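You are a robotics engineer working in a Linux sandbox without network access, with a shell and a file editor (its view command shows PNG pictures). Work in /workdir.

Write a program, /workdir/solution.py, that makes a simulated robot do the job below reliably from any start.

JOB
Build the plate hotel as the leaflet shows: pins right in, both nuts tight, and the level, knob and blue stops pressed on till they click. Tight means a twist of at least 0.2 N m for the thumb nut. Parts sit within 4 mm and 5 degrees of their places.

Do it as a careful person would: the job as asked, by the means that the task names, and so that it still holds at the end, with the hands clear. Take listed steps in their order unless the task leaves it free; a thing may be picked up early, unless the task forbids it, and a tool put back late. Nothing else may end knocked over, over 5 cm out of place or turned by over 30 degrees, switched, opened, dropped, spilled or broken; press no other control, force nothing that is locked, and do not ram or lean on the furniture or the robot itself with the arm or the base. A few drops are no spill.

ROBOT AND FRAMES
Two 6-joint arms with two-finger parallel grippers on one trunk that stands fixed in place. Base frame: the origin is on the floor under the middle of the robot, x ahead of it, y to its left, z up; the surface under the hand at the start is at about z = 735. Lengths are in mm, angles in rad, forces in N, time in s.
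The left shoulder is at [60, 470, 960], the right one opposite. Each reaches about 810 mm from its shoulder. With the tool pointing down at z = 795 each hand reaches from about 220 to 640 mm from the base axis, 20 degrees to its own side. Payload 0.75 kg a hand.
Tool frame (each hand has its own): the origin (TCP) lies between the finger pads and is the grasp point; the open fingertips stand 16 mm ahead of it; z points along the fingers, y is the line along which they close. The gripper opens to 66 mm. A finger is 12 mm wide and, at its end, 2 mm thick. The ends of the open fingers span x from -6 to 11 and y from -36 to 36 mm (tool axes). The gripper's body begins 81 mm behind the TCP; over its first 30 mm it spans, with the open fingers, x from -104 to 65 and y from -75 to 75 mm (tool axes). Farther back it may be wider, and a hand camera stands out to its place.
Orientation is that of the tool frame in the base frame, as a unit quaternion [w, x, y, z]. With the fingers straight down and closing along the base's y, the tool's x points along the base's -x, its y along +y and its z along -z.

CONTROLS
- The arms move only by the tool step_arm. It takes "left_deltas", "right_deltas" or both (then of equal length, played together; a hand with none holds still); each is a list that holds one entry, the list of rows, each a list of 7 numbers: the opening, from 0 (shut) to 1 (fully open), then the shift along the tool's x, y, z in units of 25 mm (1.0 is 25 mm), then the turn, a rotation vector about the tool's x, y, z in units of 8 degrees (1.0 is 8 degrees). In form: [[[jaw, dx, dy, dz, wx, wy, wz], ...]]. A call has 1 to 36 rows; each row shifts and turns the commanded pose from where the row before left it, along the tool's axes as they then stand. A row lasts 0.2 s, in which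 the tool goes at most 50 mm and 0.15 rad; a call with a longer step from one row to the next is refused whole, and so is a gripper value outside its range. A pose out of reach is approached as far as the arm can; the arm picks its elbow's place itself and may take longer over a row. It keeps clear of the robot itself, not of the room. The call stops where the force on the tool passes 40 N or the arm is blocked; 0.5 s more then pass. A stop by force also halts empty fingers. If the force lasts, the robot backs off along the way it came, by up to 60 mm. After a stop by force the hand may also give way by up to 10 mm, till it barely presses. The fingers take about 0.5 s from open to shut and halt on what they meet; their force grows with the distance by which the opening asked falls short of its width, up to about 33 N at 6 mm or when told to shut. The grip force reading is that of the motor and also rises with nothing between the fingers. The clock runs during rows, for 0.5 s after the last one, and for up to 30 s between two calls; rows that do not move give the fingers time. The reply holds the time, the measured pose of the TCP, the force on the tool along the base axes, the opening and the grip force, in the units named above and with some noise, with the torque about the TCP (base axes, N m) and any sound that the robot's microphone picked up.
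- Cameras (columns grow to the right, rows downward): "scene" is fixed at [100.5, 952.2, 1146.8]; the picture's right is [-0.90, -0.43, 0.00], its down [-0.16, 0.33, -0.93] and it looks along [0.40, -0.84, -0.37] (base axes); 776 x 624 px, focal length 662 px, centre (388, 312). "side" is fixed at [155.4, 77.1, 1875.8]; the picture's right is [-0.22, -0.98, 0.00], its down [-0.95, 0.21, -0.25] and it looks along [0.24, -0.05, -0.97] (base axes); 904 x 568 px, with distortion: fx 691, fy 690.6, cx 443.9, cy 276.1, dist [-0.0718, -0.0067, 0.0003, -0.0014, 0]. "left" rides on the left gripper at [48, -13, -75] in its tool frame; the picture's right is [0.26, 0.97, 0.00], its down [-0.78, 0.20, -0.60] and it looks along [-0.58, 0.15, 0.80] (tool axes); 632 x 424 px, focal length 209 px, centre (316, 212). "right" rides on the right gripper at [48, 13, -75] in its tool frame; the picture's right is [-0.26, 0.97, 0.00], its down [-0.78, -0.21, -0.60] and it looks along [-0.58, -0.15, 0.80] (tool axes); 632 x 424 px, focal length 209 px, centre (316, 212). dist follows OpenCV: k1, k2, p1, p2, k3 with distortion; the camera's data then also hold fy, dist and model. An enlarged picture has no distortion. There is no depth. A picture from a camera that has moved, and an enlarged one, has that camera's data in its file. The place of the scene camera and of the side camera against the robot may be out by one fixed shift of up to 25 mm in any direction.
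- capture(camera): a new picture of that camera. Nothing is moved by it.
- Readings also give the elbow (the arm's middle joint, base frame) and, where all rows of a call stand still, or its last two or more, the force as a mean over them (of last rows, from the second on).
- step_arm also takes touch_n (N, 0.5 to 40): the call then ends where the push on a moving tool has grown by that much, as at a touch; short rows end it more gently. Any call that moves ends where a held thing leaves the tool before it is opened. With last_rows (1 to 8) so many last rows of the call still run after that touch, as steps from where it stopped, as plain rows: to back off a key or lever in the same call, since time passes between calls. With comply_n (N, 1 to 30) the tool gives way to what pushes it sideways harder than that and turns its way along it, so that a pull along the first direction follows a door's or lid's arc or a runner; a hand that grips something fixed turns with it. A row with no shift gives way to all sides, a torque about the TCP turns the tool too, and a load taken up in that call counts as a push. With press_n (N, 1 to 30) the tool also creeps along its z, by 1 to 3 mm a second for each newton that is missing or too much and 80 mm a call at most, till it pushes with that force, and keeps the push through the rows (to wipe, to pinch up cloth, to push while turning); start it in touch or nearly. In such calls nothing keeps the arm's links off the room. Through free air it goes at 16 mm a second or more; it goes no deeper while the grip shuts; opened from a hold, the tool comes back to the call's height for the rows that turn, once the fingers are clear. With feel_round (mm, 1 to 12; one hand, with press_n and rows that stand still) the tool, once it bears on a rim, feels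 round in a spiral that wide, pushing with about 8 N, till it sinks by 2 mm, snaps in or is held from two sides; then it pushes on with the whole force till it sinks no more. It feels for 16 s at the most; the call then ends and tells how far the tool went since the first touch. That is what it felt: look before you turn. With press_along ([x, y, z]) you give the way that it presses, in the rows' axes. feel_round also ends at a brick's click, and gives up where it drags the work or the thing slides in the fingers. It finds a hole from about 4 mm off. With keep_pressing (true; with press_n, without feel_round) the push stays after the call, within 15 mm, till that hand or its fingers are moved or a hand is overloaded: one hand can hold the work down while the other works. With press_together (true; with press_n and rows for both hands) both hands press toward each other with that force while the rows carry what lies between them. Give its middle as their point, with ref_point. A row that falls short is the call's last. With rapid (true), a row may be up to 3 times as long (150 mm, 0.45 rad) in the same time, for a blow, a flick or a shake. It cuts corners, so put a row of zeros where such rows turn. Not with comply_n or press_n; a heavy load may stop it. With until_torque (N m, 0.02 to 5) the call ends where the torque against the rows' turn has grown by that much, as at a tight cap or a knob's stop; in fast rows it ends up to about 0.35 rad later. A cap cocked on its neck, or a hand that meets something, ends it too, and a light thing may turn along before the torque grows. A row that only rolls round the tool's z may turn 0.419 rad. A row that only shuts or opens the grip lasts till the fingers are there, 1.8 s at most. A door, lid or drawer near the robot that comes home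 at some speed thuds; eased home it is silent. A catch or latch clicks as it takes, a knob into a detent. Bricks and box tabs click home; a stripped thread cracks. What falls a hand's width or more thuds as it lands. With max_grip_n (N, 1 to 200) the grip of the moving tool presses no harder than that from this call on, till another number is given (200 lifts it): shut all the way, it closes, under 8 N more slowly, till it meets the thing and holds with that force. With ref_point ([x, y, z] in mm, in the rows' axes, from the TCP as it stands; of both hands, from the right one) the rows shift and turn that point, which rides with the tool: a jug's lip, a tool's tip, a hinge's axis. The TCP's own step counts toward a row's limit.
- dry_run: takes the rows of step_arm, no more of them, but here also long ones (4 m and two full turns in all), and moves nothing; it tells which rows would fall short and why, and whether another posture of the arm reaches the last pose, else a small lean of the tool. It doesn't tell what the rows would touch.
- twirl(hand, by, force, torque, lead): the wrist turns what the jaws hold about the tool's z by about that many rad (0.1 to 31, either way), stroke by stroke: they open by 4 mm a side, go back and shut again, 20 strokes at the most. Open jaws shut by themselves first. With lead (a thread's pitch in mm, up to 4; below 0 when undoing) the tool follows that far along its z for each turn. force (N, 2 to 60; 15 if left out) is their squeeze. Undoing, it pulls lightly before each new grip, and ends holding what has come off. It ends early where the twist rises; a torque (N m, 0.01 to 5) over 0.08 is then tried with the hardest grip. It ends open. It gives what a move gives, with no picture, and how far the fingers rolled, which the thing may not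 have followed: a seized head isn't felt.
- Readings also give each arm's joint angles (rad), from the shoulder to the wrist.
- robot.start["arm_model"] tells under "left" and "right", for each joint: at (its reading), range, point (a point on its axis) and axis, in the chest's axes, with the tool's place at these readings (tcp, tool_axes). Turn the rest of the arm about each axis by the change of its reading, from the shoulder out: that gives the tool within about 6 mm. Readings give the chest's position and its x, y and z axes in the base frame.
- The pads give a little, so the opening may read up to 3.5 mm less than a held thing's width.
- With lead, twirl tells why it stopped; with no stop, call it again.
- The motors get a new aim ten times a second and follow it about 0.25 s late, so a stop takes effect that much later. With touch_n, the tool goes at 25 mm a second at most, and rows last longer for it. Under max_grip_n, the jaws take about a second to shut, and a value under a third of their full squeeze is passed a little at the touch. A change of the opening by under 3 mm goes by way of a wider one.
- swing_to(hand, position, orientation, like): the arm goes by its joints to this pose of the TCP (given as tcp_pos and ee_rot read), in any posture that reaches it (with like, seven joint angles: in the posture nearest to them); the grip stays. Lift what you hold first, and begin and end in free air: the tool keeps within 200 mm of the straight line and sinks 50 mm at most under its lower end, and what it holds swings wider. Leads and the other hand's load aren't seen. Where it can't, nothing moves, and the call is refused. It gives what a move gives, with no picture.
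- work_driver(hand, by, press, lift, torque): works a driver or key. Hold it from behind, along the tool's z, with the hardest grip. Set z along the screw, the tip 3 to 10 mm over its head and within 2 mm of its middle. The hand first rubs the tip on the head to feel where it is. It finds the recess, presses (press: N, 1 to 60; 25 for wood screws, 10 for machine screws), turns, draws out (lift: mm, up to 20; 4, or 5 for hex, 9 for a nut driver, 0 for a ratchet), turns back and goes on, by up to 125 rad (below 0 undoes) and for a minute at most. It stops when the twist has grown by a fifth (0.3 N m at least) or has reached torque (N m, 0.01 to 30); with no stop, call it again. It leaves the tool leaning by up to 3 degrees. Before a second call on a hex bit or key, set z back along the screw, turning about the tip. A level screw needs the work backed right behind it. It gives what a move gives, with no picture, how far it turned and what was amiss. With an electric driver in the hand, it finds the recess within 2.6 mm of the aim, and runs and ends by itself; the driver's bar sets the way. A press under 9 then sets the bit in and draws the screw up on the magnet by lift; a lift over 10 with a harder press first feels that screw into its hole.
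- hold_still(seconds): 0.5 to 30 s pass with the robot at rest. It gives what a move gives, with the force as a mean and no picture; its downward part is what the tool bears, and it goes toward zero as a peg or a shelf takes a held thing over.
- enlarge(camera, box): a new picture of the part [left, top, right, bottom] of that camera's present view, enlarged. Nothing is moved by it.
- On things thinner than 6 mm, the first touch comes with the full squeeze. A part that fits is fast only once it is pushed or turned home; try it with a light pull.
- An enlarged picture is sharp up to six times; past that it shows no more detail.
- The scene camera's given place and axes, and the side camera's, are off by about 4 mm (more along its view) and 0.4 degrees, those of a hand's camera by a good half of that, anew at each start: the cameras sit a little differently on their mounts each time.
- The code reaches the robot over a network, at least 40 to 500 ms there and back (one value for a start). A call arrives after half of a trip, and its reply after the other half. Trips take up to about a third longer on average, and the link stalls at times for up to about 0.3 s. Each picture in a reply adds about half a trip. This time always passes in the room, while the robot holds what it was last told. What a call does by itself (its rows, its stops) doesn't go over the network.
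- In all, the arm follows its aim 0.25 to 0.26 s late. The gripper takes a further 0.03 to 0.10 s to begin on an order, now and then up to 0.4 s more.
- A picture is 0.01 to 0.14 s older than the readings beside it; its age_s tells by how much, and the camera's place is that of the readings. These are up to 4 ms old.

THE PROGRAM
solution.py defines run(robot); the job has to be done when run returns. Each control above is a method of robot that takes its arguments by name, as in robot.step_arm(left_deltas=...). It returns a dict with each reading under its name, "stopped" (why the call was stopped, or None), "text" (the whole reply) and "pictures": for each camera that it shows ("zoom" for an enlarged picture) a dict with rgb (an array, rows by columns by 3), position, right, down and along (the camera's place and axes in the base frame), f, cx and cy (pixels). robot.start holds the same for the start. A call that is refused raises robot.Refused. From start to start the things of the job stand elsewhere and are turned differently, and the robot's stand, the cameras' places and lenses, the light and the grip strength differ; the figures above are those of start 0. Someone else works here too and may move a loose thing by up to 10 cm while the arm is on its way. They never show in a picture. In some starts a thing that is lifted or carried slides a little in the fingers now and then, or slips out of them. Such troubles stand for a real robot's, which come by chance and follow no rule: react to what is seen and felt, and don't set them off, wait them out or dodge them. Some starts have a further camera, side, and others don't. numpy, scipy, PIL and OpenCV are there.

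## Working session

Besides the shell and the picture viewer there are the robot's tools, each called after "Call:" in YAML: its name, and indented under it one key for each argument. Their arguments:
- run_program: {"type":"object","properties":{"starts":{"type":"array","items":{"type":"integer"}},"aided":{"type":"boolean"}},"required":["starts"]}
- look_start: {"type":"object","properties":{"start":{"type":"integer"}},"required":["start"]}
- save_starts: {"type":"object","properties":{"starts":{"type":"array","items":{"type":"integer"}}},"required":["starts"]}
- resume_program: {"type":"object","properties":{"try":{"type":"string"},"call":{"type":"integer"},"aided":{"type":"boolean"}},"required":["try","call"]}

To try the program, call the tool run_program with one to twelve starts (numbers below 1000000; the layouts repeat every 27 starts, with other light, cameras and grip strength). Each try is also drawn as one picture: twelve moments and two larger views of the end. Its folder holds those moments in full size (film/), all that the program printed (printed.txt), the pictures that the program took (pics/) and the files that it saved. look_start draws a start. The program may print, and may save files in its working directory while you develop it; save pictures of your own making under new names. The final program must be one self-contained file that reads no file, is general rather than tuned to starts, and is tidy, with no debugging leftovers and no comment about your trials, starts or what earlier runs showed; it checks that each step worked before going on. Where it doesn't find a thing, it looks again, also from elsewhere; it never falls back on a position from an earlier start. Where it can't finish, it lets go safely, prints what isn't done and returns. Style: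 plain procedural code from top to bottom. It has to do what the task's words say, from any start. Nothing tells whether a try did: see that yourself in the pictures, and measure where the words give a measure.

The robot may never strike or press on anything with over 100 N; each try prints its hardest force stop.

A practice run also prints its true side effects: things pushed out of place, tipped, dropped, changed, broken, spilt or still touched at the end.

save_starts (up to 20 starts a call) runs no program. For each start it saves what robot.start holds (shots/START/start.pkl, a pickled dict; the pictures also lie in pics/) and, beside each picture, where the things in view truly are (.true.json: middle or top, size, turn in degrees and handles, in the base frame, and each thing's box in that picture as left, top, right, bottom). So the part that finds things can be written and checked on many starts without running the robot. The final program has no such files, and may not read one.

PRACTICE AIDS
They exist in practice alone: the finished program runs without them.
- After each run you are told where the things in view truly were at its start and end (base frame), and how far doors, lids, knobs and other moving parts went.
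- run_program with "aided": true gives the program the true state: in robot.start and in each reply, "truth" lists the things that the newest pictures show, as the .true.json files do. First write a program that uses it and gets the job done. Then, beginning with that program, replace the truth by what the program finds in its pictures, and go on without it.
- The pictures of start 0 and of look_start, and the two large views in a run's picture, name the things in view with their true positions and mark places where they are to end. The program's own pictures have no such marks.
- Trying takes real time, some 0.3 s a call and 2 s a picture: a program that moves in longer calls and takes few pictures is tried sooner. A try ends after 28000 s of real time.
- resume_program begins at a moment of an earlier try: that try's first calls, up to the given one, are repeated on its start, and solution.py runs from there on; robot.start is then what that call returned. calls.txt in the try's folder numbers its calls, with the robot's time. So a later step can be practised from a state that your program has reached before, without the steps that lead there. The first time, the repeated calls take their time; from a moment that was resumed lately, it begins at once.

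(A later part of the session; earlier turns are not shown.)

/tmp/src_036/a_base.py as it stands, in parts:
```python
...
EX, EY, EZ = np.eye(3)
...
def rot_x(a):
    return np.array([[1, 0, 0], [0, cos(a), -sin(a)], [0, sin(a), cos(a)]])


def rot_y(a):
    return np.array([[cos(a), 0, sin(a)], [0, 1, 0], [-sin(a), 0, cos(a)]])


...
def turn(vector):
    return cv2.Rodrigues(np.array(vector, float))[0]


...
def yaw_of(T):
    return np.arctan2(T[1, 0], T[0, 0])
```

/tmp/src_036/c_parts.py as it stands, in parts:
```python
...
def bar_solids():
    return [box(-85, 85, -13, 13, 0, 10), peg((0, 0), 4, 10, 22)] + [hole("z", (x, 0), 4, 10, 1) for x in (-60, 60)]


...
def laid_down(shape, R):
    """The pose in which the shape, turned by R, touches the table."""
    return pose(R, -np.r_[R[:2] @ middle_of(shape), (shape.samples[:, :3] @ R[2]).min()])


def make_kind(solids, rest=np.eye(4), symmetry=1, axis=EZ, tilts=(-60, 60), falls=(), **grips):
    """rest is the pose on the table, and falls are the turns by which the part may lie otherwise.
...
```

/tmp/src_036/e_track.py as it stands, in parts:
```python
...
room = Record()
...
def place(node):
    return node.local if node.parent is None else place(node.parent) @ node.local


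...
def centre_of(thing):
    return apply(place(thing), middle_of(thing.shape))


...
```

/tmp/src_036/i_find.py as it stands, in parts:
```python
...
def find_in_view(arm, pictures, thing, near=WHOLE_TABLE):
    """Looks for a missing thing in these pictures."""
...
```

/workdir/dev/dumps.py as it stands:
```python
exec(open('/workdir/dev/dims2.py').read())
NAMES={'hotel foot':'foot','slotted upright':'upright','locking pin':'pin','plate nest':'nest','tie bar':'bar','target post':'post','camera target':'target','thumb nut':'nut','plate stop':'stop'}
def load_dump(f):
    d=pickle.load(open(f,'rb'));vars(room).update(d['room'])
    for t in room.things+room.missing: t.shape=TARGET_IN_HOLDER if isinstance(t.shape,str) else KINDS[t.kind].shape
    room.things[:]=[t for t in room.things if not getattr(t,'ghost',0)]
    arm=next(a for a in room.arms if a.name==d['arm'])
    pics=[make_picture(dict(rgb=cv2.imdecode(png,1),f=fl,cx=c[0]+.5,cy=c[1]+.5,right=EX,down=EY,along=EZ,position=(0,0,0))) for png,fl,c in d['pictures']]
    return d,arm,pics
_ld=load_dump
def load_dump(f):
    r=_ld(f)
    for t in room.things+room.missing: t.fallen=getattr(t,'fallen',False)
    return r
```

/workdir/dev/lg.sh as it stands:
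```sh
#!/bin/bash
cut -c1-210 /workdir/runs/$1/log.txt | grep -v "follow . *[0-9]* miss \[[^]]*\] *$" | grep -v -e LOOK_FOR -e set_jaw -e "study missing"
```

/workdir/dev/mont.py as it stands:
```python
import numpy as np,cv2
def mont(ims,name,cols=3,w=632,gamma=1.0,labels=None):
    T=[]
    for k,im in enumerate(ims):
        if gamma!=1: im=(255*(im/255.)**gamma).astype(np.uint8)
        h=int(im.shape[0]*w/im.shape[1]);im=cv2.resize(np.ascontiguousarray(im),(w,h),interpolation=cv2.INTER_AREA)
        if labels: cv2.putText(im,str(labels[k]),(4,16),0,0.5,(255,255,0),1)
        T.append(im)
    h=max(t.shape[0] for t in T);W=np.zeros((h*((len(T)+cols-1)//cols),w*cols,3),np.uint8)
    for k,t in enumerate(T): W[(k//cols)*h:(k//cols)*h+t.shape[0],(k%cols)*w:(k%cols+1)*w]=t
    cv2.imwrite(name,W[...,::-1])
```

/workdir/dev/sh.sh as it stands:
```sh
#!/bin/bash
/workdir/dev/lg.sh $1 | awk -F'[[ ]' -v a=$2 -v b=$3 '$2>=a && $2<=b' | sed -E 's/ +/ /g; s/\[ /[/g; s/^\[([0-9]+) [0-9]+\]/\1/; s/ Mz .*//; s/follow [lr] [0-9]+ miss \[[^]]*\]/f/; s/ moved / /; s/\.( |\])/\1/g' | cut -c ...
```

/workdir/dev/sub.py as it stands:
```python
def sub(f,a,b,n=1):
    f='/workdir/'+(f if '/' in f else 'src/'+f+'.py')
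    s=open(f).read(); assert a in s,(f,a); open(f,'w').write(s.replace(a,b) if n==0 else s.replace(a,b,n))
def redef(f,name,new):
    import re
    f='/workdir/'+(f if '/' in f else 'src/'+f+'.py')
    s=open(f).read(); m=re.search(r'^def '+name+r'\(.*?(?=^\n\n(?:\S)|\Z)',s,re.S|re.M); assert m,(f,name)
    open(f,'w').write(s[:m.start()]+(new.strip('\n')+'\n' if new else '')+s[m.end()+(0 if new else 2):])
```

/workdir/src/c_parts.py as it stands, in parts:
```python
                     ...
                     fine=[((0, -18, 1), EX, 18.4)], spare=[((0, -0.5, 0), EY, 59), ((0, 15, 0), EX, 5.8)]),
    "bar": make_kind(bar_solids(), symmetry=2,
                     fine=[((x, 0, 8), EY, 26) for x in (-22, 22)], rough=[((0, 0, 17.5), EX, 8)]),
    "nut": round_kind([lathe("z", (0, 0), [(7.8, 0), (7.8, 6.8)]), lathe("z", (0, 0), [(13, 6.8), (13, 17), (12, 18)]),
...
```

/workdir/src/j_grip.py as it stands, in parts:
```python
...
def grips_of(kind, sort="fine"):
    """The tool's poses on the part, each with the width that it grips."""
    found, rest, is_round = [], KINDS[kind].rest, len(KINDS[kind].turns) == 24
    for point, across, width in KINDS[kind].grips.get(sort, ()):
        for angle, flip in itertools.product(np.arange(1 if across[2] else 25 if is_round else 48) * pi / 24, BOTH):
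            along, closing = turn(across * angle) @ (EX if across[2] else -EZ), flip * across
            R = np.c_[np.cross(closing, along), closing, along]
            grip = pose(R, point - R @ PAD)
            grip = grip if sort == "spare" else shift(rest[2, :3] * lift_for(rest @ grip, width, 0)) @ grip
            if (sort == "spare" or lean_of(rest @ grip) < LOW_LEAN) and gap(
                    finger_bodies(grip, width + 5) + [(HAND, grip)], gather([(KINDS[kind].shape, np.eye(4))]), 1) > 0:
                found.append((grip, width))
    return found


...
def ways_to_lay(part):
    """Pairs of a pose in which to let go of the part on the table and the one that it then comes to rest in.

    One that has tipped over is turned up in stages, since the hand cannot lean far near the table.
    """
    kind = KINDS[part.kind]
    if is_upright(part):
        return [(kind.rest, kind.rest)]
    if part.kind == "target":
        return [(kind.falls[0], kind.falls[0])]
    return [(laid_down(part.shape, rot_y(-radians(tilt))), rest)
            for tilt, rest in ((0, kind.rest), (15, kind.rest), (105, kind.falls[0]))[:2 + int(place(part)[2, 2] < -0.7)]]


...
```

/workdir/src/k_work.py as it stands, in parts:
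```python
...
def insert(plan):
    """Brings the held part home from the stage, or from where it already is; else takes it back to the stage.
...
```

```bash
cd /workdir; bash dev/sh.sh 040_start101 431 486 | head -50; cat dev/pm.py; ls runs/040_start101/pics | sed -n '1,2p'; ls runs/040_start101/dumps | head -20 | tr '\n' ' '
```

```text
431 see pin True [-0.5 0.2 -1.9] 1.4 n 76 0.96/88/9 0.99/90/9 0.97/89/2
431 PLAN bar@[557 -342] right -> [538 -331 735] | pick lean 0 az 16 cam low c 0.0+0.0 | put lean 0 az 0 cam top c 0.0+0.0 | total 0.0 0.6s
434 see bar True [0.8 0.3 0.3] 0.1 n 133 1.00/116/0 1.00/116/0 1.00/117/0
437 GRASP True
438 f off [-16.5 -11.2 38.4] rot [0.2 -0.5 79.4] w 25.6 F [3 0 -7]
440 see bar True [0.6 0.1 0 ] 0.3 n 124 0.99/107/1 0.99/108/0 0.99/108/0
440 TAKE True
441 reply ['stopped in row 13 (right hand): the held thing left the tool']
441 follow r STOPPED 14 miss [15.2 4.4 47.8] off [-1.5 -17 75.8] rot [-5.5 0.5 1.4] w 0.0 F [-0 1 -3]
441 travel FAILED
441 CARRY False
443 SEARCH_ROUND bar [553 -327 822]
446 not found bar
449 FOUND bar [532 -352 748] up [-0 0.1 1 ] yaw 135
452 FOUND bar [532 -354 741] up [0.1 -0 1 ] yaw -44
452 MAKE_SURE bar True
452 SEARCH_ROUND done True
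452 GIVE_UP None
452 PLAN bar@[532 -354] right -> [514 -28 935] | pick lean 25 az 137 cam low c 0.9+0.0 | put lean 30 az 90 cam low c 0.9+0.0 | total 3.5 0.2
455 see bar True [-2.2 4.8 -3.6] 2.9 n 188 0.64/87/33 0.57/78/15 0.63/83/13
464 see bar False [-0 -0 0] 0.0 n 115 0.62/62/34 0.41/64/7 0.41/67/3
467 see bar False [0 -0 0] 0.0 n 170 0.12/26/1 0.42/55/4 0.42/57/4
469 not found bar
472 not found bar
475 not found bar
475 SEARCH_ROUND bar [530 -350 738]
478 not found bar
481 not found bar
484 not found bar
484 SEARCH_ROUND done False
484 LOOK_AGAIN None
484 GRASP False
484 TAKE False
import sys,glob,cv2
sys.path.insert(0,'/workdir/dev')
from mont import mont
fs=[glob.glob(f'/workdir/runs/{sys.argv[1]}/pics/{int(n):03d}_*.png')[0] for n in sys.argv[2:]]
mont([cv2.imread(f)[...,::-1] for f in fs],'/workdir/v/a.png',cols=3 if len(fs)>4 else 2,w=500 if len(fs)>4 else 632,gamma=0.8,labels=sys.argv[2:])
000_left.json
000_left.png
0446_find_bar.pkl 0449_find_bar.pkl 0452_find_bar.pkl 0469_find_bar.pkl 0472_find_bar.pkl 0475_find_bar.pkl 0478_find_bar.pkl 0481_find_bar.pkl 0484_find_bar.pkl 0487_find_bar.pkl 0490_find_bar.pkl 0493_find_bar.pkl 0496_find_bar.pkl 0499_find_bar.pkl 0502_find_bar.pkl 0505_find_bar.pkl 0509_find_bar.pkl 0512_find_bar.pkl 0515_find_bar.pkl 0518_find_bar.pkl 
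```

```bash
cd /workdir; python dev/pm.py 040_start101 448 451 452 455; cat dev/t_fall2.py
```

```text
exec(open('/workdir/dev/dumps.py').read())
c=pickle.load(open('data/cases.pkl','rb'))
def press_in_again(p): pass
def show(plan):
    f=lambda o:f"lean {np.degrees(lean_of(o.poses[0])):.0f} c {o.cost:.1f}+{o.total-o.cost:.1f}"
    return f"{plan.arm.name} -> {'table' if plan.seat.parent is None else 'seat'} {seat_pose(plan.seat)[:3,3].round()} t {plan.total:.1f}"
for k in sys.argv[1].split(','):
    for i,case in enumerate(c[k]):
        if len(sys.argv)>2 and str(i) not in sys.argv[2:]: continue
        for f in case['files']:
            d,arm,pics=load_dump(f);room.verbose=0
            thing=[t for t in room.missing if t.kind==k][-1];thing.fallen=True
            if not find_in_view(arm,pics,thing,(*case['at'][:2],220)): continue
            ghosts=[t for t in room.nodes if getattr(t,'ghost',0)]
            for t in ghosts: t.fallen=False;t.shape=KINDS[t.kind].shape
            room.things+=ghosts
            seats=next([s for s in seats if not part_in(s)] for n,seats in steps() if any(not part_in(s) for s in seats))
            print(k,i,centre_of(thing).round(),'tilt',round(np.degrees(np.arccos((place(thing)@inv(KINDS[k].rest))[2,2]))),end=': ')
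            for n in range(5):
                t0=time.time();got=[];move_part=got.append;advance([thing],seats);plan=got[0] if got else None
                if plan and plan.part is not thing:
                    print('aside',plan.part.kind,end=' || ');plan.part.local=plan.seat.home;continue
                print(plan and show(plan),f'{time.time()-t0:.0f}s',end=' || ',flush=True)
                if not plan or plan.seat.parent is not None: break
                thing.local=plan.seat.home
            print();breakTraceback (most recent call last):
  File "/workdir/dev/pm.py", line 4, in <module>
    fs=[glob.glob(f'/workdir/runs/{sys.argv[1]}/pics/{int(n):03d}_*.png')[0] for n in sys.argv[2:]]
        ~~~~~~~~~~~~~~~~~~~~~~~~~~~~~~~~~~~~~~~~~~~~~~~~~~~~~~~~~~~~~~~~~^^^
IndexError: list index out of range
```

View /workdir/v/a.png

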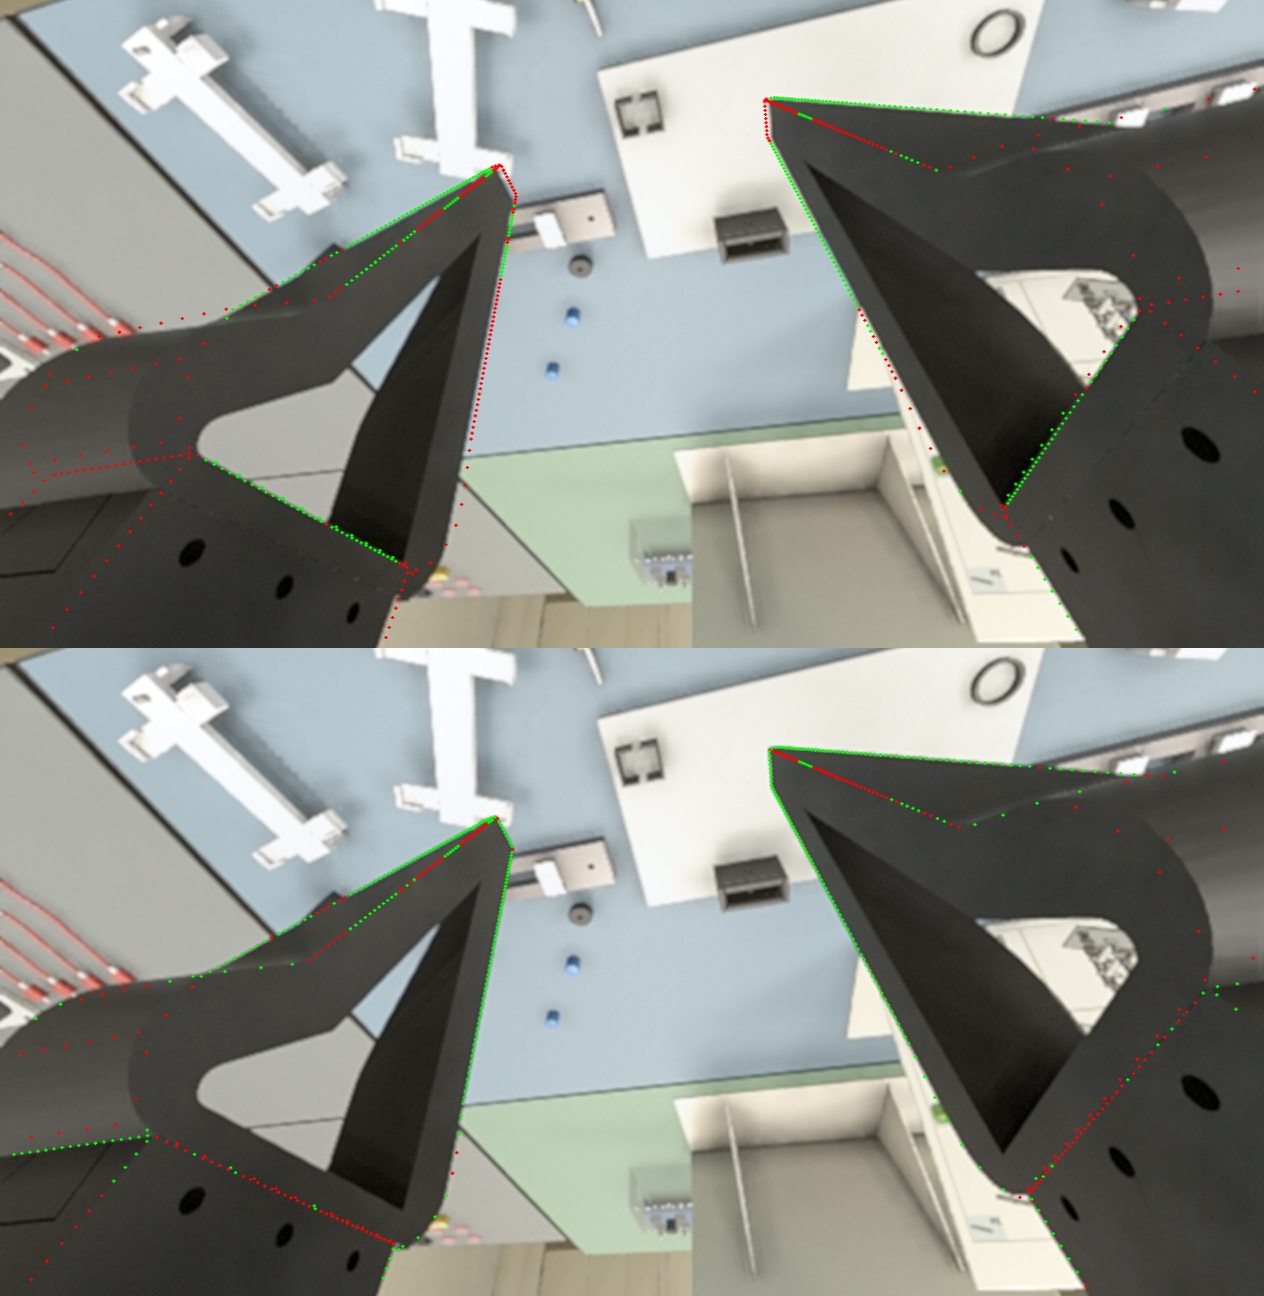

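```bash
cd /workdir; ls runs/040_start101/pics | grep png | tail -22 | tr '\n' ' '; ls runs/040_start101/pics | wc -l; cat dev/dumps.py; cat dev/mont.py | head -20
```

```text
607_zoom.png 608_zoom.png 611_zoom.png 612_zoom.png 614_zoom.png 615_zoom.png 618_left.png 619_zoom.png 621_zoom.png 622_zoom.png 624_zoom.png 625_zoom.png 627_zoom.png 628_zoom.png 630_zoom.png 631_zoom.png 634_zoom.png 635_zoom.png 637_zoom.png 638_zoom.png 640_zoom.png 641_zoom.png 528
exec(open('/workdir/dev/dims2.py').read())
NAMES={'hotel foot':'foot','slotted upright':'upright','locking pin':'pin','plate nest':'nest','tie bar':'bar','target post':'post','camera target':'target','thumb nut':'nut','plate stop':'stop'}
def load_dump(f):
    d=pickle.load(open(f,'rb'));vars(room).update(d['room'])
    for t in room.things+room.missing: t.shape=TARGET_IN_HOLDER if isinstance(t.shape,str) else KINDS[t.kind].shape
    room.things[:]=[t for t in room.things if not getattr(t,'ghost',0)]
    arm=next(a for a in room.arms if a.name==d['arm'])
    pics=[make_picture(dict(rgb=cv2.imdecode(png,1),f=fl,cx=c[0]+.5,cy=c[1]+.5,right=EX,down=EY,along=EZ,position=(0,0,0))) for png,fl,c in d['pictures']]
    return d,arm,pics
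_ld=load_dump
def load_dump(f):
    r=_ld(f)
    for t in room.things+room.missing: t.fallen=getattr(t,'fallen',False)
    return r
import numpy as np,cv2
def mont(ims,name,cols=3,w=632,gamma=1.0,labels=None):
    T=[]
    for k,im in enumerate(ims):
        if gamma!=1: im=(255*(im/255.)**gamma).astype(np.uint8)
        h=int(im.shape[0]*w/im.shape[1]);im=cv2.resize(np.ascontiguousarray(im),(w,h),interpolation=cv2.INTER_AREA)
        if labels: cv2.putText(im,str(labels[k]),(4,16),0,0.5,(255,255,0),1)
        T.append(im)
    h=max(t.shape[0] for t in T);W=np.zeros((h*((len(T)+cols-1)//cols),w*cols,3),np.uint8)
    for k,t in enumerate(T): W[(k//cols)*h:(k//cols)*h+t.shape[0],(k%cols)*w:(k%cols+1)*w]=t
    cv2.imwrite(name,W[...,::-1])
```

```bash
cd /workdir; cat > dev/dm.py <<'E'
import sys,glob,cv2,pickle
sys.path.insert(0,'/workdir/dev')
from mont import mont
ims=[];lab=[]
for n in sys.argv[2:]:
    n,_,k=n.partition(':')
    d=pickle.load(open(glob.glob(f'/workdir/runs/{sys.argv[1]}/dumps/{int(n):04d}_*.pkl')[0],'rb'))
    for i,p in enumerate(d['pictures']):
        if k=='' or int(k)==i: ims.append(cv2.imdecode(p[0],1));lab.append(f'{n}:{i}')
mont(ims,'/workdir/v/a.png',cols=3 if len(ims)>4 else 2,w=500 if len(ims)>4 else 632,gamma=0.8,labels=lab)
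E
python dev/dm.py 040_start101 452 469
```

```text
(no output)
```

View /workdir/v/a.png

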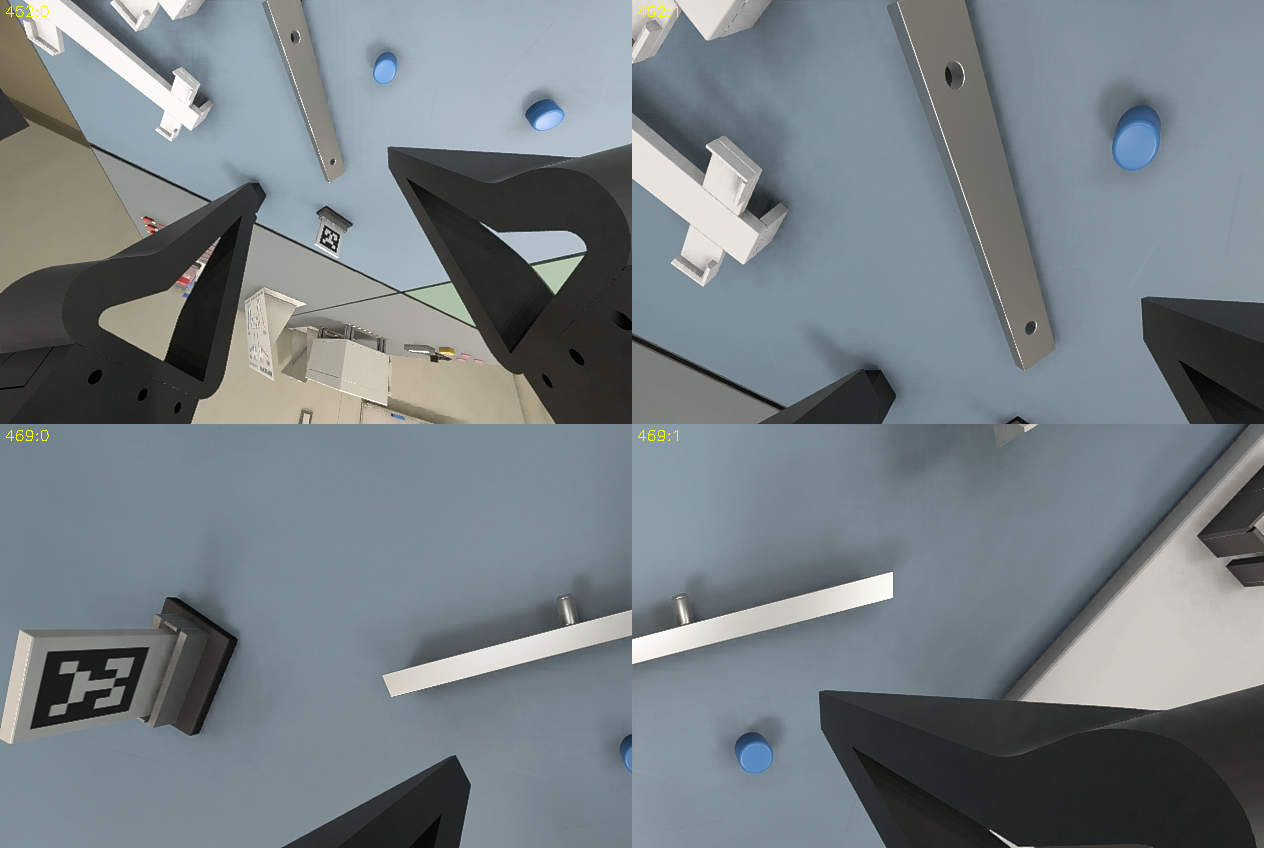

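```bash
cd /workdir; ls runs | sed 's/_start.*//' | uniq -c | tail -14 | tr '\n' ' '; cat > dev/slips.py <<'E'
import glob,re,sys
for f in sorted(sum((glob.glob(f'/workdir/runs/{p}/log.txt') for p in sys.argv[1:]),[])):
    L=open(f).read().split('\n');plan=None;haul=False
    for i,l in enumerate(L):
        if ' PLAN ' in l: plan=l;haul=False;i0=i;test=False
        if 'HAUL from' in l: haul=True
        if 'TEST DROP' in l: test=True
        if 'left the tool' in l and not haul and plan and not test:
            kind=re.search(r'(\w+)@',plan).group(1)
            st=next((x for x in L[i:i+3] if 'STOPPED' in x or 'shove' in x or 'press' in x),'')
            off=re.search(r'off (\[.*?\])',st)
            nxt=[x for x in L[i:i+120] if 'FOUND '+kind in x or 'SEARCH_ROUND' in x or 'RELEASE' in x][:4]
            sr=next((re.search(r'\[\s*[-\d. ]+\]$',x).group(0) for x in nxt if re.search(r'SEARCH_ROUND \w+ \[',x)),'')
            fo=[re.sub(r'.*FOUND \w+','',x) for x in nxt if 'FOUND' in x]
            phase='take' if not any('TAKE True' in x for x in L[i0:i]) else 'carry' if not any('CARRY True' in x for x in L[i0:i]) else 'fit'
            print(f.split('/')[-2][1:].replace('_start','/'),l.split()[0][1:],kind,phase,re.sub(r'[ .]+',' ',sr),re.sub(r' +',' ',fo[-1]) if fo else '-')
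E
python dev/slips.py '02[0-9]_*' '03*' '04*'
```

```text
      1 024       1 025       1 026       1 027       2 028       8 029      12 030       8 031       6 032       6 033       8 034       8 035       8 036       8 040 29/12 71 upright take  -
29/9 45 upright carry  -
30/16 903 nest carry  -
30/24 765 nest fit  -
31/22 109 upright take  -
31/28 954 post take  -
31/48 263 bar carry  -
33/12 59 nest take  -
35/34 713 nest take [ 336 -277 800 ]  [ 337. -278. 756.] up [0. 0. 1.] yaw -83
35/35 41 upright take [482 296 791 ]  [482. 296. 745.] up [ 0. -0. 1.] yaw 3
35/35 1134 nest carry [391 360 784 ]  [379. 381. 756.] up [-0. 0. 1.] yaw -168
40/101 441 bar carry [ 553 -327 822 ]  [ 532. -354. 741.] up [ 0.1 -0. 1. ] yaw -44
40/81 60 upright take [ 478 -227 790 ]  [ 476. -229. 747.] up [-0. -0. 1.] yaw -179
40/81 105 bar take [256 61 790 ]  [257. 65. 745.] up [-0. -0. 1.] yaw 67
```

```bash
cd /workdir; cat > /tmp/e1.py <<'E'
exec(open('/workdir/dev/sub.py').read())
sub('c_parts','''    "bar": make_kind(bar_solids(), symmetry=2,
                     fine=[((x, 0, 8), EY, 26) for x in (-22, 22)], rough=[((0, 0, 17.5), EX, 8)]),''','''    "bar": make_kind(bar_solids(), symmetry=2, falls=[rot_x(pi / 2), rot_x(radians(127))],
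                     fine=[((x, 0, 8), EY, 26) for x in (-22, 22)], rough=[((0, 0, 17.5), EX, 8)],
                     spare=[((0, 0, 17.5), EX, 8), ((22, 0, 5), EZ, 10)]),''')
sub('j_grip','''np.arange(1 if across[2] else 25 if is_round else 48)''','''np.arange(48 if not is_round else 1 if across[2] else 25)''')
sub('j_grip','''    return [(laid_down(part.shape, rot_y(-radians(tilt))), rest)
            for tilt, rest in ((0, kind.rest), (15, kind.rest), (105, kind.falls[0]))[:2 + int(place(part)[2, 2] < -0.7)]]
''','''    axis, slant = (EX, 40) if part.kind == "bar" else (-EY, 15)
    stages = [(0, kind.rest), (slant, kind.rest)] + [(105, kind.falls[0])] * int(place(part)[2, 2] < -0.5)
    return [(laid_down(part.shape, turn(axis * radians(tilt))), rest) for tilt, rest in stages]
''')
E
python /tmp/e1.py; cat > /tmp/t2.py <<'E'
exec(open('/workdir/dev/dumps.py').read())
import glob
for f in sorted(glob.glob('/workdir/runs/040_start101/dumps/*bar.pkl'))[:14]:
    d,arm,pics=load_dump(f);room.verbose=0
    thing=[t for t in room.missing if t.kind=='bar'][-1]
    t0=time.time();r=find_in_view(arm,pics,thing,d['near'])
    print(f[-17:],r,*( [centre_of(thing).round(),place(thing)[2,:3].round(2),round(np.degrees(yaw_of(place(thing))))] if r else []),f'{time.time()-t0:.1f}s')
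E
python /tmp/t2.py
```

```text
0446_find_bar.pkl True [ 507. -613.  767.] [ 0.08  0.76 -0.65] 175 1.7s
0449_find_bar.pkl True [ 529. -356.  745.] [-0.    0.77 -0.64] -45 0.7s
0452_find_bar.pkl True [ 530. -358.  743.] [-0.    0.77 -0.63] -45 1.1s
0469_find_bar.pkl True [ 538. -343.  748.] [-0.01  1.   -0.05] 133 0.7s
0472_find_bar.pkl True [ 538. -343.  748.] [ 0.  1. -0.] 133 0.8s
0475_find_bar.pkl True [ 539. -342.  748.] [ 0.01  1.   -0.  ] 134 0.9s
0478_find_bar.pkl True [ 533. -353.  765.] [ 0.1   0.92 -0.37] 135 2.2s
0481_find_bar.pkl True [ 535. -348.  748.] [ 0.01  0.9  -0.43] 133 1.0s
0484_find_bar.pkl True [ 546. -311.  709.] [-0.14  0.77 -0.62] -40 2.0s
0487_find_bar.pkl True [ 730. -635.  751.] [ 0.05  0.92 -0.38] 178 1.7s
0490_find_bar.pkl True [ 290. -655.  710.] [-0.01  0.89 -0.46] -180 2.3s
0493_find_bar.pkl False 1.4s
0496_find_bar.pkl True [ 481. -641.  761.] [-0.02  0.92  0.4 ] -1 2.7s
0499_find_bar.pkl False 3.6s
```

```bash
cd /workdir; cat > /tmp/t2.py <<'E'
exec(open('/workdir/dev/dumps.py').read())
import glob
for n in sys.argv[1:]:
    f=glob.glob(f'/workdir/runs/040_start101/dumps/{int(n):04d}*bar.pkl')[0]
    d,arm,pics=load_dump(f);room.verbose=1
    thing=[t for t in room.missing if t.kind=='bar'][-1]
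    t0=time.time();r=find_in_view(arm,pics,thing,d['near'])
    print(f[-17:],r,*( [centre_of(thing).round(),place(thing)[2,:3].round(2),round(np.degrees(yaw_of(place(thing))))] if r else []),f'{time.time()-t0:.1f}s')
E
python /tmp/t2.py 446 449 452 | grep -v False$ | cut -c1-170; cat src/d_fit.py
```

```text
    bar [ 524.   -364.52  735.  ] -0.78 [0. 1. 0.] match 0.83 69 68 51.1 sur 3.6 shown 1.0 filled 0.99 True
    bar [ 637.97 -634.43  735.  ] 3.08 [ 0.   0.8 -0.6] match 0.75 101 107 77.4 sur 2.7 shown 1.0 filled 1.0 True
    bar [ 570.47 -634.43  735.  ] 3.08 [ 0.   0.8 -0.6] match 0.88 111 117 84.3 sur 1.8 shown 1.0 filled 1.0 True
    bar [ 515.64 -634.43  735.  ] 3.08 [ 0.   0.8 -0.6] match 0.85 120 126 90.7 sur 9.3 shown 0.93 filled 0.98 True
0446_find_bar.pkl True [ 507. -613.  767.] [ 0.08  0.76 -0.65] 175 1.7s
    bar [ 531.31 -352.98  735.  ] -0.78 [0. 0. 1.] match 0.82 115 93 58.4 sur 0.7 shown 1.0 filled 0.64 True
    bar [ 531.31 -352.98  735.  ] 2.36 [0. 0. 1.] match 0.82 114 93 59.6 sur 0.6 shown 1.0 filled 0.57 True
    bar [ 524.   -364.52  735.  ] -0.78 [0. 1. 0.] match 0.73 110 90 62.4 sur 2.6 shown 1.0 filled 0.66 True
    bar [ 524.   -364.52  735.  ] 2.36 [0. 1. 0.] match 0.76 113 107 74.5 sur 3.2 shown 1.0 filled 0.57 True
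    bar [ 528.29 -356.02  735.  ] -0.78 [ 0.   0.8 -0.6] match 0.96 109 103 75.6 sur 0.3 shown 1.0 filled 0.58 True
    bar [ 528.29 -356.02  735.  ] 2.36 [ 0.   0.8 -0.6] match 0.81 108 77 49.9 sur 21.8 shown 1.0 filled 0.6 True
0449_find_bar.pkl True [ 529. -356.  745.] [-0.    0.77 -0.64] -45 0.7s
    bar [ 534.39 -353.67  735.  ] -0.78 [0. 0. 1.] match 0.75 173 150 99.3 sur 1.3 shown 0.97 filled 0.95 True
    bar [ 534.39 -353.67  735.  ] 2.36 [0. 0. 1.] match 0.74 171 148 97.5 sur 1.4 shown 0.98 filled 0.98 True
    bar [ 492.38 -307.45  735.  ] 2.31 [0. 0. 1.] match 0.75 126 98 62.1 sur 0.6 shown 0.64 filled 0.62 True
    bar [ 492.38 -307.45  735.  ] -0.83 [0. 0. 1.] match 0.75 126 99 63.6 sur 0.6 shown 0.59 filled 0.51 True
    bar [ 492.63 -306.88  735.  ] -0.83 [0. 1. 0.] match 0.85 124 80 49.4 sur 5.0 shown 0.76 filled 0.75 True
    bar [ 530.61 -357.47  735.  ] -0.78 [ 0.   0.8 -0.6] match 0.98 146 155 118.8 sur 0.3 shown 0.95 filled 0.95 True
    bar [ 492.65 -319.5   735.  ] -0.78 [ 0.   0.8 -0.6] match 0.87 106 103 76.8 sur 0.3 shown 0.66 filled 0.62 True
0452_find_bar.pkl True [ 530. -358.  743.] [-0.    0.77 -0.63] -45 1.1s
# ---------------------------------------------------------------- fitting shapes to pictures
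# Poses here are in the camera's frame: x right, y down, z along the view.

def make_picture(raw):
    rgb = np.asarray(raw["rgb"])[..., :3]
    tone = np.log(cv2.GaussianBlur(rgb.astype(np.float32), (0, 0), 0.7) + 25)
    return Record(rgb=rgb, tone=tone, f=float(raw["f"]), size=np.array(rgb.shape[1::-1]),
                  centre=np.array([raw["cx"], raw["cy"]]) - 0.5,
                  pose=pose(Rotation.from_matrix(np.array([raw["right"], raw["down"], raw["along"]]).T)
                            .as_matrix(), raw["position"]))


def project(picture, points):
    return points[..., :2] / np.maximum(points[..., 2:], 1e-3) * picture.f + picture.centre


def in_picture(picture, points, margin=4):
    uv = project(picture, points)
    return (points[..., 2] > 20) & (uv > margin).all(-1) & (uv < picture.size - 1 - margin).all(-1)


def read_pixels(image, uv):
    flat = uv.reshape(len(uv), -1, 2).astype(np.float32)
    found = cv2.remap(image, flat, None, cv2.INTER_LINEAR, borderMode=cv2.BORDER_REPLICATE)
    return found.reshape(uv.shape[:-1] + image.shape[2:])


def unhidden(points, blockers):
    """Which camera-frame points no blocker (shape, pose, margin) hides."""
    free = np.ones(len(points), bool)
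    for shape, T, margin in blockers:
        back = inv(T)
        eye, local = back[:3, 3], apply(back, points)
        rate = np.where(np.abs(local - eye) < 1e-6, 1e-6, local - eye)
        t = np.sort([(shape.lo - 2 * margin - eye) / rate, (shape.hi + 2 * margin - eye) / rate], axis=0)
        near = free & (np.maximum(t[0].max(1), 0) < np.minimum(t[1].min(1), 1))
        if near.any():
            free[near] = ~sight_blocked(shape, eye, local[near], margin).any(1)
    return free


def edges_in_view(pictures, bodies, T, blockers, spacing=3.5):
    """The visible edge samples of bodies [(shape, pose in T's frame)].

    Rows of [point, tangent, sort, index of the sharpest picture of it]. The sort is 1 for
    an outline, 2 for a hole or a printed line and else 0.
    """
    rows = []
    for i, (shape, B) in enumerate(bodies):
        eye = inv(T @ B)[:3, 3]
        S = facing_edges(shape, eye)
        X = apply(T @ B, S[:, :3])
        which, scale = np.full(len(S), -1), np.zeros(len(S))
        for k in np.argsort([p.f for p in pictures]):
            seen = in_picture(pictures[k], X)
            which[seen], scale[seen] = k, pictures[k].f / X[seen, 2]
        keep = np.arange(len(S)) * 0.618034 % 1 < 2 * scale / spacing
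        if keep.any():
            S, X, which = S[keep], X[keep], which[keep]
            own = sight_blocked(shape, eye, S[:, :3])
            keep = ~(own & (S[:, 12:13] != np.arange(own.shape[1]))).any(1)
            others = [(s, T @ C, -0.2) for j, (s, C) in enumerate(bodies) if j != i]
            keep[keep] = unhidden(X[keep], list(blockers) + others)
            sort = np.where(S[:, 12] < own.shape[1], S[:, 13], 2)
            rows.append(np.c_[apply(B, S[:, :3]), S[:, 3:6] @ B[:3, :3].T, sort, which][keep])
    return np.vstack(rows + [np.zeros((0, 8))])


def edge_geometry(picture, S, T):
    """Pixel, normal and the normal's rate of change with a twist of T, for each sample."""
    X, D = apply(T, S[:, :3]), S[:, 3:6] @ T[:3, :3].T
    tangent = D[:, :2] - X[:, :2] * D[:, 2:] / X[:, 2:]
    usable = norm(tangent, axis=1) > 0.25
    normal = unit(tangent) @ [[0, 1], [-1, 0]]
    slope = np.c_[normal, -(normal * X[:, :2]).sum(1) / X[:, 2]] * picture.f / X[:, 2:] @ T[:3, :3]
    return project(picture, X), normal, np.c_[slope, np.cross(S[:, :3], slope)], usable


def edge_peaks(picture, uv, normal, reach):
    """Where along each normal the picture has an edge, and how distinct it is (0 to 1)."""
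    across = np.arange(-reach - 2, reach + 3.0)
    tangent = normal @ [[0, 1], [-1, 0]]
    grid = (uv[:, None, None] + across[None, :, None, None] * normal[:, None, None]
            + np.array([-1.5, 0, 1.5])[None, None, :, None] * tangent[:, None, None])
    tone = read_pixels(picture.tone, grid)
    mean = tone.mean(2)
    step = norm(mean[:, 2:] - mean[:, :-2], axis=2) / 2
    skew = norm(tone[:, 1:-1, 2] - tone[:, 1:-1, 0], axis=2) / 3
    left, mid, right = step[:, :-2], step[:, 1:-1], step[:, 2:]
    peak = (mid >= left) & (mid > right) & (skew[:, 1:-1] < 0.5 * mid + 0.004)
    offset = across[2:-2] + 0.5 * (left - right) / np.minimum(left - 2 * mid + right, -1e-6) * peak
    strength = np.maximum(mid - 0.015, 0)
    return offset, peak * strength / (strength + 0.06)


def edge_equations(pictures, S, T, width):
    """Soft matches of the samples to picture edges about width pixels off."""
    J, miss, weight = np.zeros((len(S), 6)), np.zeros(len(S)), np.zeros(len(S))
    usable = np.zeros(len(S), bool)
    for k, picture in enumerate(pictures):
        mine = S[:, 7] == k
        if mine.any():
            uv, normal, J[mine], usable[mine] = edge_geometry(picture, S[mine], T)
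            offset, strength = edge_peaks(picture, uv, normal, int(2.5 * width + 1))
            belief = strength * np.exp(-0.5 * (offset / width) ** 2)
            total = belief.sum(1)
            miss[mine] = (belief * offset).sum(1) / (total + 1e-9)
            weight[mine] = total / (total + 0.25) * usable[mine]
    return J, miss, weight, usable


def slide_to_fit(picture, shape, T, blockers, spread):
    """T slid to where most of the shape's edges meet the picture's.

    It slides along its own axes, and along the twist by which the covariance spread moves it most.
    """
    S = edges_in_view([picture], [(shape, np.eye(4))], T, blockers, 2.5)
    S = S[::len(S) // 150 + 1]
    if len(S) < 8:
        return T
    J = edge_geometry(picture, S, T)[2]
    rates, twists = np.linalg.eig(spread @ J.T @ J / len(S))
    loosest = twists[:, rates.real.argmax()].real
    loosest = loosest / np.percentile(np.abs(J @ loosest), 80)
    moves = [shift(axis * d) for axis in np.eye(3) for d in np.arange(-12, 12, 0.6)]
    moves += [screw_pose(loosest * d) for d in np.arange(-45, 45, 1.2)]
    rows = np.vstack([np.c_[apply(M, S[:, :3]), S[:, 3:6] @ M[:3, :3].T, S[:, 6:]] for M in moves])
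    return T @ moves[edge_equations([picture], rows, T, 1)[2].reshape(len(moves), -1).sum(1).argmax()]


def fit_pose(pictures, bodies, T, spread, blockers=(), widths=(6, 4, 3, 2, 1.4, 1), prior=None):
    """Moves T so that the bodies' edges meet those in the pictures.

    spread gives the prior's deviations for a twist of T (or its covariance). Returns the
    pose, its covariance, the count of outline samples and the share of them that was matched,
    a score for the edges found, and a proof that also counts those not found against it.
    """
    prior = T if prior is None else prior
    spread = np.asarray(spread, float)
    belief = inv(spread if spread.ndim == 2 else np.diag(spread ** 2))
    result = Record(pose=T, cov=inv(belief), match=0.0, count=0, score=0.0, proof=0.0)
    for stage, width in enumerate(widths):
        if stage % 2 == 0:
            S = edges_in_view(pictures, bodies, T, blockers)
            if len(S) < 8:
                return result
        for _ in range(3):
            J, miss, weight, usable = edge_equations(pictures, S, T, width)
            w = weight / (1.5 * max(width, 1)) ** 2
            info = (J.T * w) @ J + belief
            step = np.linalg.solve(info, J.T @ (w * miss) - belief @ twist_of(inv(prior) @ T))
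            T = T @ twist_pose(step)
            if np.abs(J @ step).mean() < 0.05 * width:
                break
    outline = usable & (S[:, 6] == 1)
    return Record(pose=T, cov=inv(info), count=int(outline.sum()), score=float(weight.sum()),
                  proof=float(weight.sum() - 0.25 * (usable & (S[:, 6] > 0)).sum()),
                  match=float((weight[outline] > 0.4).mean()) if outline.any() else 0.0)
```

```bash
cd /workdir; ls dev/t_* data; cat dev/t_fall.py; python -c "
import pickle
c=pickle.load(open('data/cases.pkl','rb'))
for k,v in c.items(): print(k,len(v),sum(len(x['files']) for x in v))
print(v[0])"; ls runs/035_*/dumps/* | sed 's/.*find_//' | sort | uniq -c
```

```text
dev/t_cal.py
dev/t_col.py
dev/t_fall.py
dev/t_fall2.py
dev/t_find.py
dev/t_plan.py
dev/t_way.py

data:
cases.pkl
extra.pkl
survey11.pkl
survey15.pkl
survey19.pkl
survey23.pkl
survey3.pkl
survey8.pkl
exec(open('/workdir/dev/dumps.py').read())
c=pickle.load(open('data/cases.pkl','rb'))
kinds=sys.argv[1].split(',');only=[int(a) for a in sys.argv[2:]]
INV={v:k for k,v in NAMES.items()}
for k in kinds:
    ims=[];labels=[]
    for i,case in enumerate(c[k]):
        if only and i not in only: continue
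        for vi,f in enumerate(case['files']):
            d,arm,pics=load_dump(f);room.verbose=bool(only)
            thing=[t for t in room.missing if t.kind==k][-1]
            # things dropped earlier in that run stay missing; take them from the truth if listed
            t0=time.time()
            for t in sorted(room.things, key=lambda t: -norm(t.shape.hi)):
                if t.kind in KIT and t.kind != "leaflet": observe(arm, pics, t, 0.65)
            thing.fallen=True
            ok=find_in_view(arm,pics,thing,(*case['at'][:2],220))
            msg=f'{k} {i}.{vi} at {case["at"].round()} {time.time()-t0:.1f}s '
            tr=[t for t in case['truth'] if t['name']==INV.get(k)]
            if ok:
                T=place(thing);m=centre_of(thing);ax=1 if k=='pin' else 2
                msg+=f'FOUND {m.round()} tilt {np.degrees(np.arccos(T[2,ax])):.0f}'
                if tr:
                    t=min(tr,key=lambda t:norm(m-t['centre']));msg+=f' | err {(m-t["centre"]).round()} true tilt {t["tilt"]}'
                p=max(pics,key=lambda p:-norm(project(p,apply(inv(place(arm.camera)),m))-p.size/2))
                Z=relative(thing,arm.camera)[0];im=draw([p],[([(thing.shape,np.eye(4))],Z,blockers_for(arm,thing,place(arm.camera)))],s=2)
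                u=project(p,apply(Z,middle_of(thing.shape)))*2;r=max(60,norm(thing.shape.hi-thing.shape.lo)*p.f/Z[2,3]*1.3)
                im=cv2.getRectSubPix(im,(int(2*r),int(2*r)),tuple(u));ims.append(im);labels.append(f'{i}.{vi} t{np.degrees(np.arccos(T[2,ax])):.0f}')
            else:
                t=case['true']
                msg+='-- '+(f'true {t["centre"]} tilt {t["tilt"]} inview {[bool(in_picture(p,apply(inv(place(arm.camera)),t["centre"]))) for p in pics]}' if t else '')
            print(msg,flush=True)
    if ims: mont(ims,f'v/fall_{k}.png',cols=8,w=220,labels=labels)
upright 11 22
pin 12 24
bar 6 12
nut 12 24
knob 6 12
nest 23 46
stop 23 46
post 6 12
level 6 12
target 6 12
{'at': array([ 396.95888638, -168.80738417,  864.9094609 ]), 'files': ['runs/033_start12/dumps/0230_drop_target.pkl', 'runs/033_start12/dumps/0233_drop_target.pkl'], 'truth': [{'name': 'hotel foot', 'centre': [455.0, -30.0, 762.0], 'size': [330.0, 200.0, 54.0], 'yaw': -90.0, 'tilt': 0, 'foot_top_z': [735.0, 789.0]}, {'name': 'slotted upright', 'centre': [480.0, 314.0, 747.0], 'size': [50.0, 23.0, 208.0], 'yaw': -5.0, 'tilt': 90, 'foot_top_z': [735.0, 758.0]}, {'name': 'locking pin', 'centre': [305.0, 98.0, 743.0], 'size': [18.0, 16.0, 59.0], 'yaw': -104.0, 'tilt': 90, 'foot_top_z': [735.0, 751.0]}, {'name': 'plate nest', 'centre': [350.0, 218.0, 755.0], 'size': [94.0, 171.0, 40.0], 'yaw': -88.0, 'tilt': 0, 'foot_top_z': [735.0, 775.0]}, {'name': 'plate nest', 'centre': [414.0, 269.0, 778.0], 'size': [94.0, 171.0, 40.0], 'yaw': -52.0, 'tilt': 6, 'foot_top_z': [749.0, 806.0]}, {'name': 'slotted upright', 'centre': [481.0, -322.0, 747.0], 'size': [50.0, 23.0, 208.0], 'yaw': 178.0, 'tilt': 90, 'foot_top_z': [735.0, 758.0]}, {'name': 'locking pin', 'centre': [275.0, -133.0, 743.0], 'size':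 [18.0, 16.0, 59.0], 'yaw': -90.0, 'tilt': 90, 'foot_top_z': [735.0, 751.0]}, {'name': 'plate nest', 'centre': [347.0, -269.0, 755.0], 'size': [94.0, 171.0, 40.0], 'yaw': -86.0, 'tilt': 0, 'foot_top_z': [735.0, 775.0]}, {'name': 'plate nest', 'centre': [292.0, -430.0, 755.0], 'size': [94.0, 171.0, 40.0], 'yaw': 178.0, 'tilt': 0, 'foot_top_z': [735.0, 775.0]}, {'name': 'tie bar', 'centre': [263.0, -19.0, 746.0], 'size': [170.0, 26.0, 22.0], 'yaw': -85.0, 'tilt': 0, 'foot_top_z': [735.0, 757.0]}, {'name': 'target post', 'centre': [402.0, -421.0, 764.0], 'size': [53.0, 24.0, 58.0], 'yaw': 156.0, 'tilt': 0, 'foot_top_z': [735.0, 793.0]}, {'name': 'camera target', 'centre': [313.0, -223.0, 765.0], 'size': [46.0, 4.0, 60.0], 'yaw': 91.0, 'tilt': 0, 'foot_top_z': [735.0, 795.0]}, {'name': 'thumb nut', 'centre': [615.0, 110.0, 744.0], 'size': [26.0, 26.0, 18.0], 'yaw': 113.0, 'tilt': 0, 'foot_top_z': [735.0, 753.0]}, {'name': 'plate stop', 'centre': [618.0, 286.0, 744.0], 'size': [18.0, 18.0, 18.0], 'yaw': -31.0, 'tilt': 0, 'foot_top_z': [735.0, 753.0]}, {'name': 'plate stop', 'centre': [358.0, 23.0, 758.0], 'size': [18.0, 18.0, 18.0], 'yaw': -81.0, 'tilt': 0, 'foot_top_z': [749.0, 767.0]}, {'name': 'thumb nut', 'centre': [669.0, -188.0, 744.0], 'size': [26.0, 26.0, 18.0], 'yaw': 73.0, 'tilt': 0, 'foot_top_z': [735.0, 753.0]}], 'true': {'name': 'camera target', 'centre': [313.0, -223.0, 765.0], 'size': [46.0, 4.0, 60.0], 'yaw': 91.0, 'tilt': 0, 'foot_top_z': [735.0, 795.0]}}
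     10 bar.pkl
      2 knob.pkl
      2 level.pkl
     47 nest.pkl
     10 nut.pkl
     40 pin.pkl
      2 post.pkl
    139 stop.pkl
     68 upright.pkl
```

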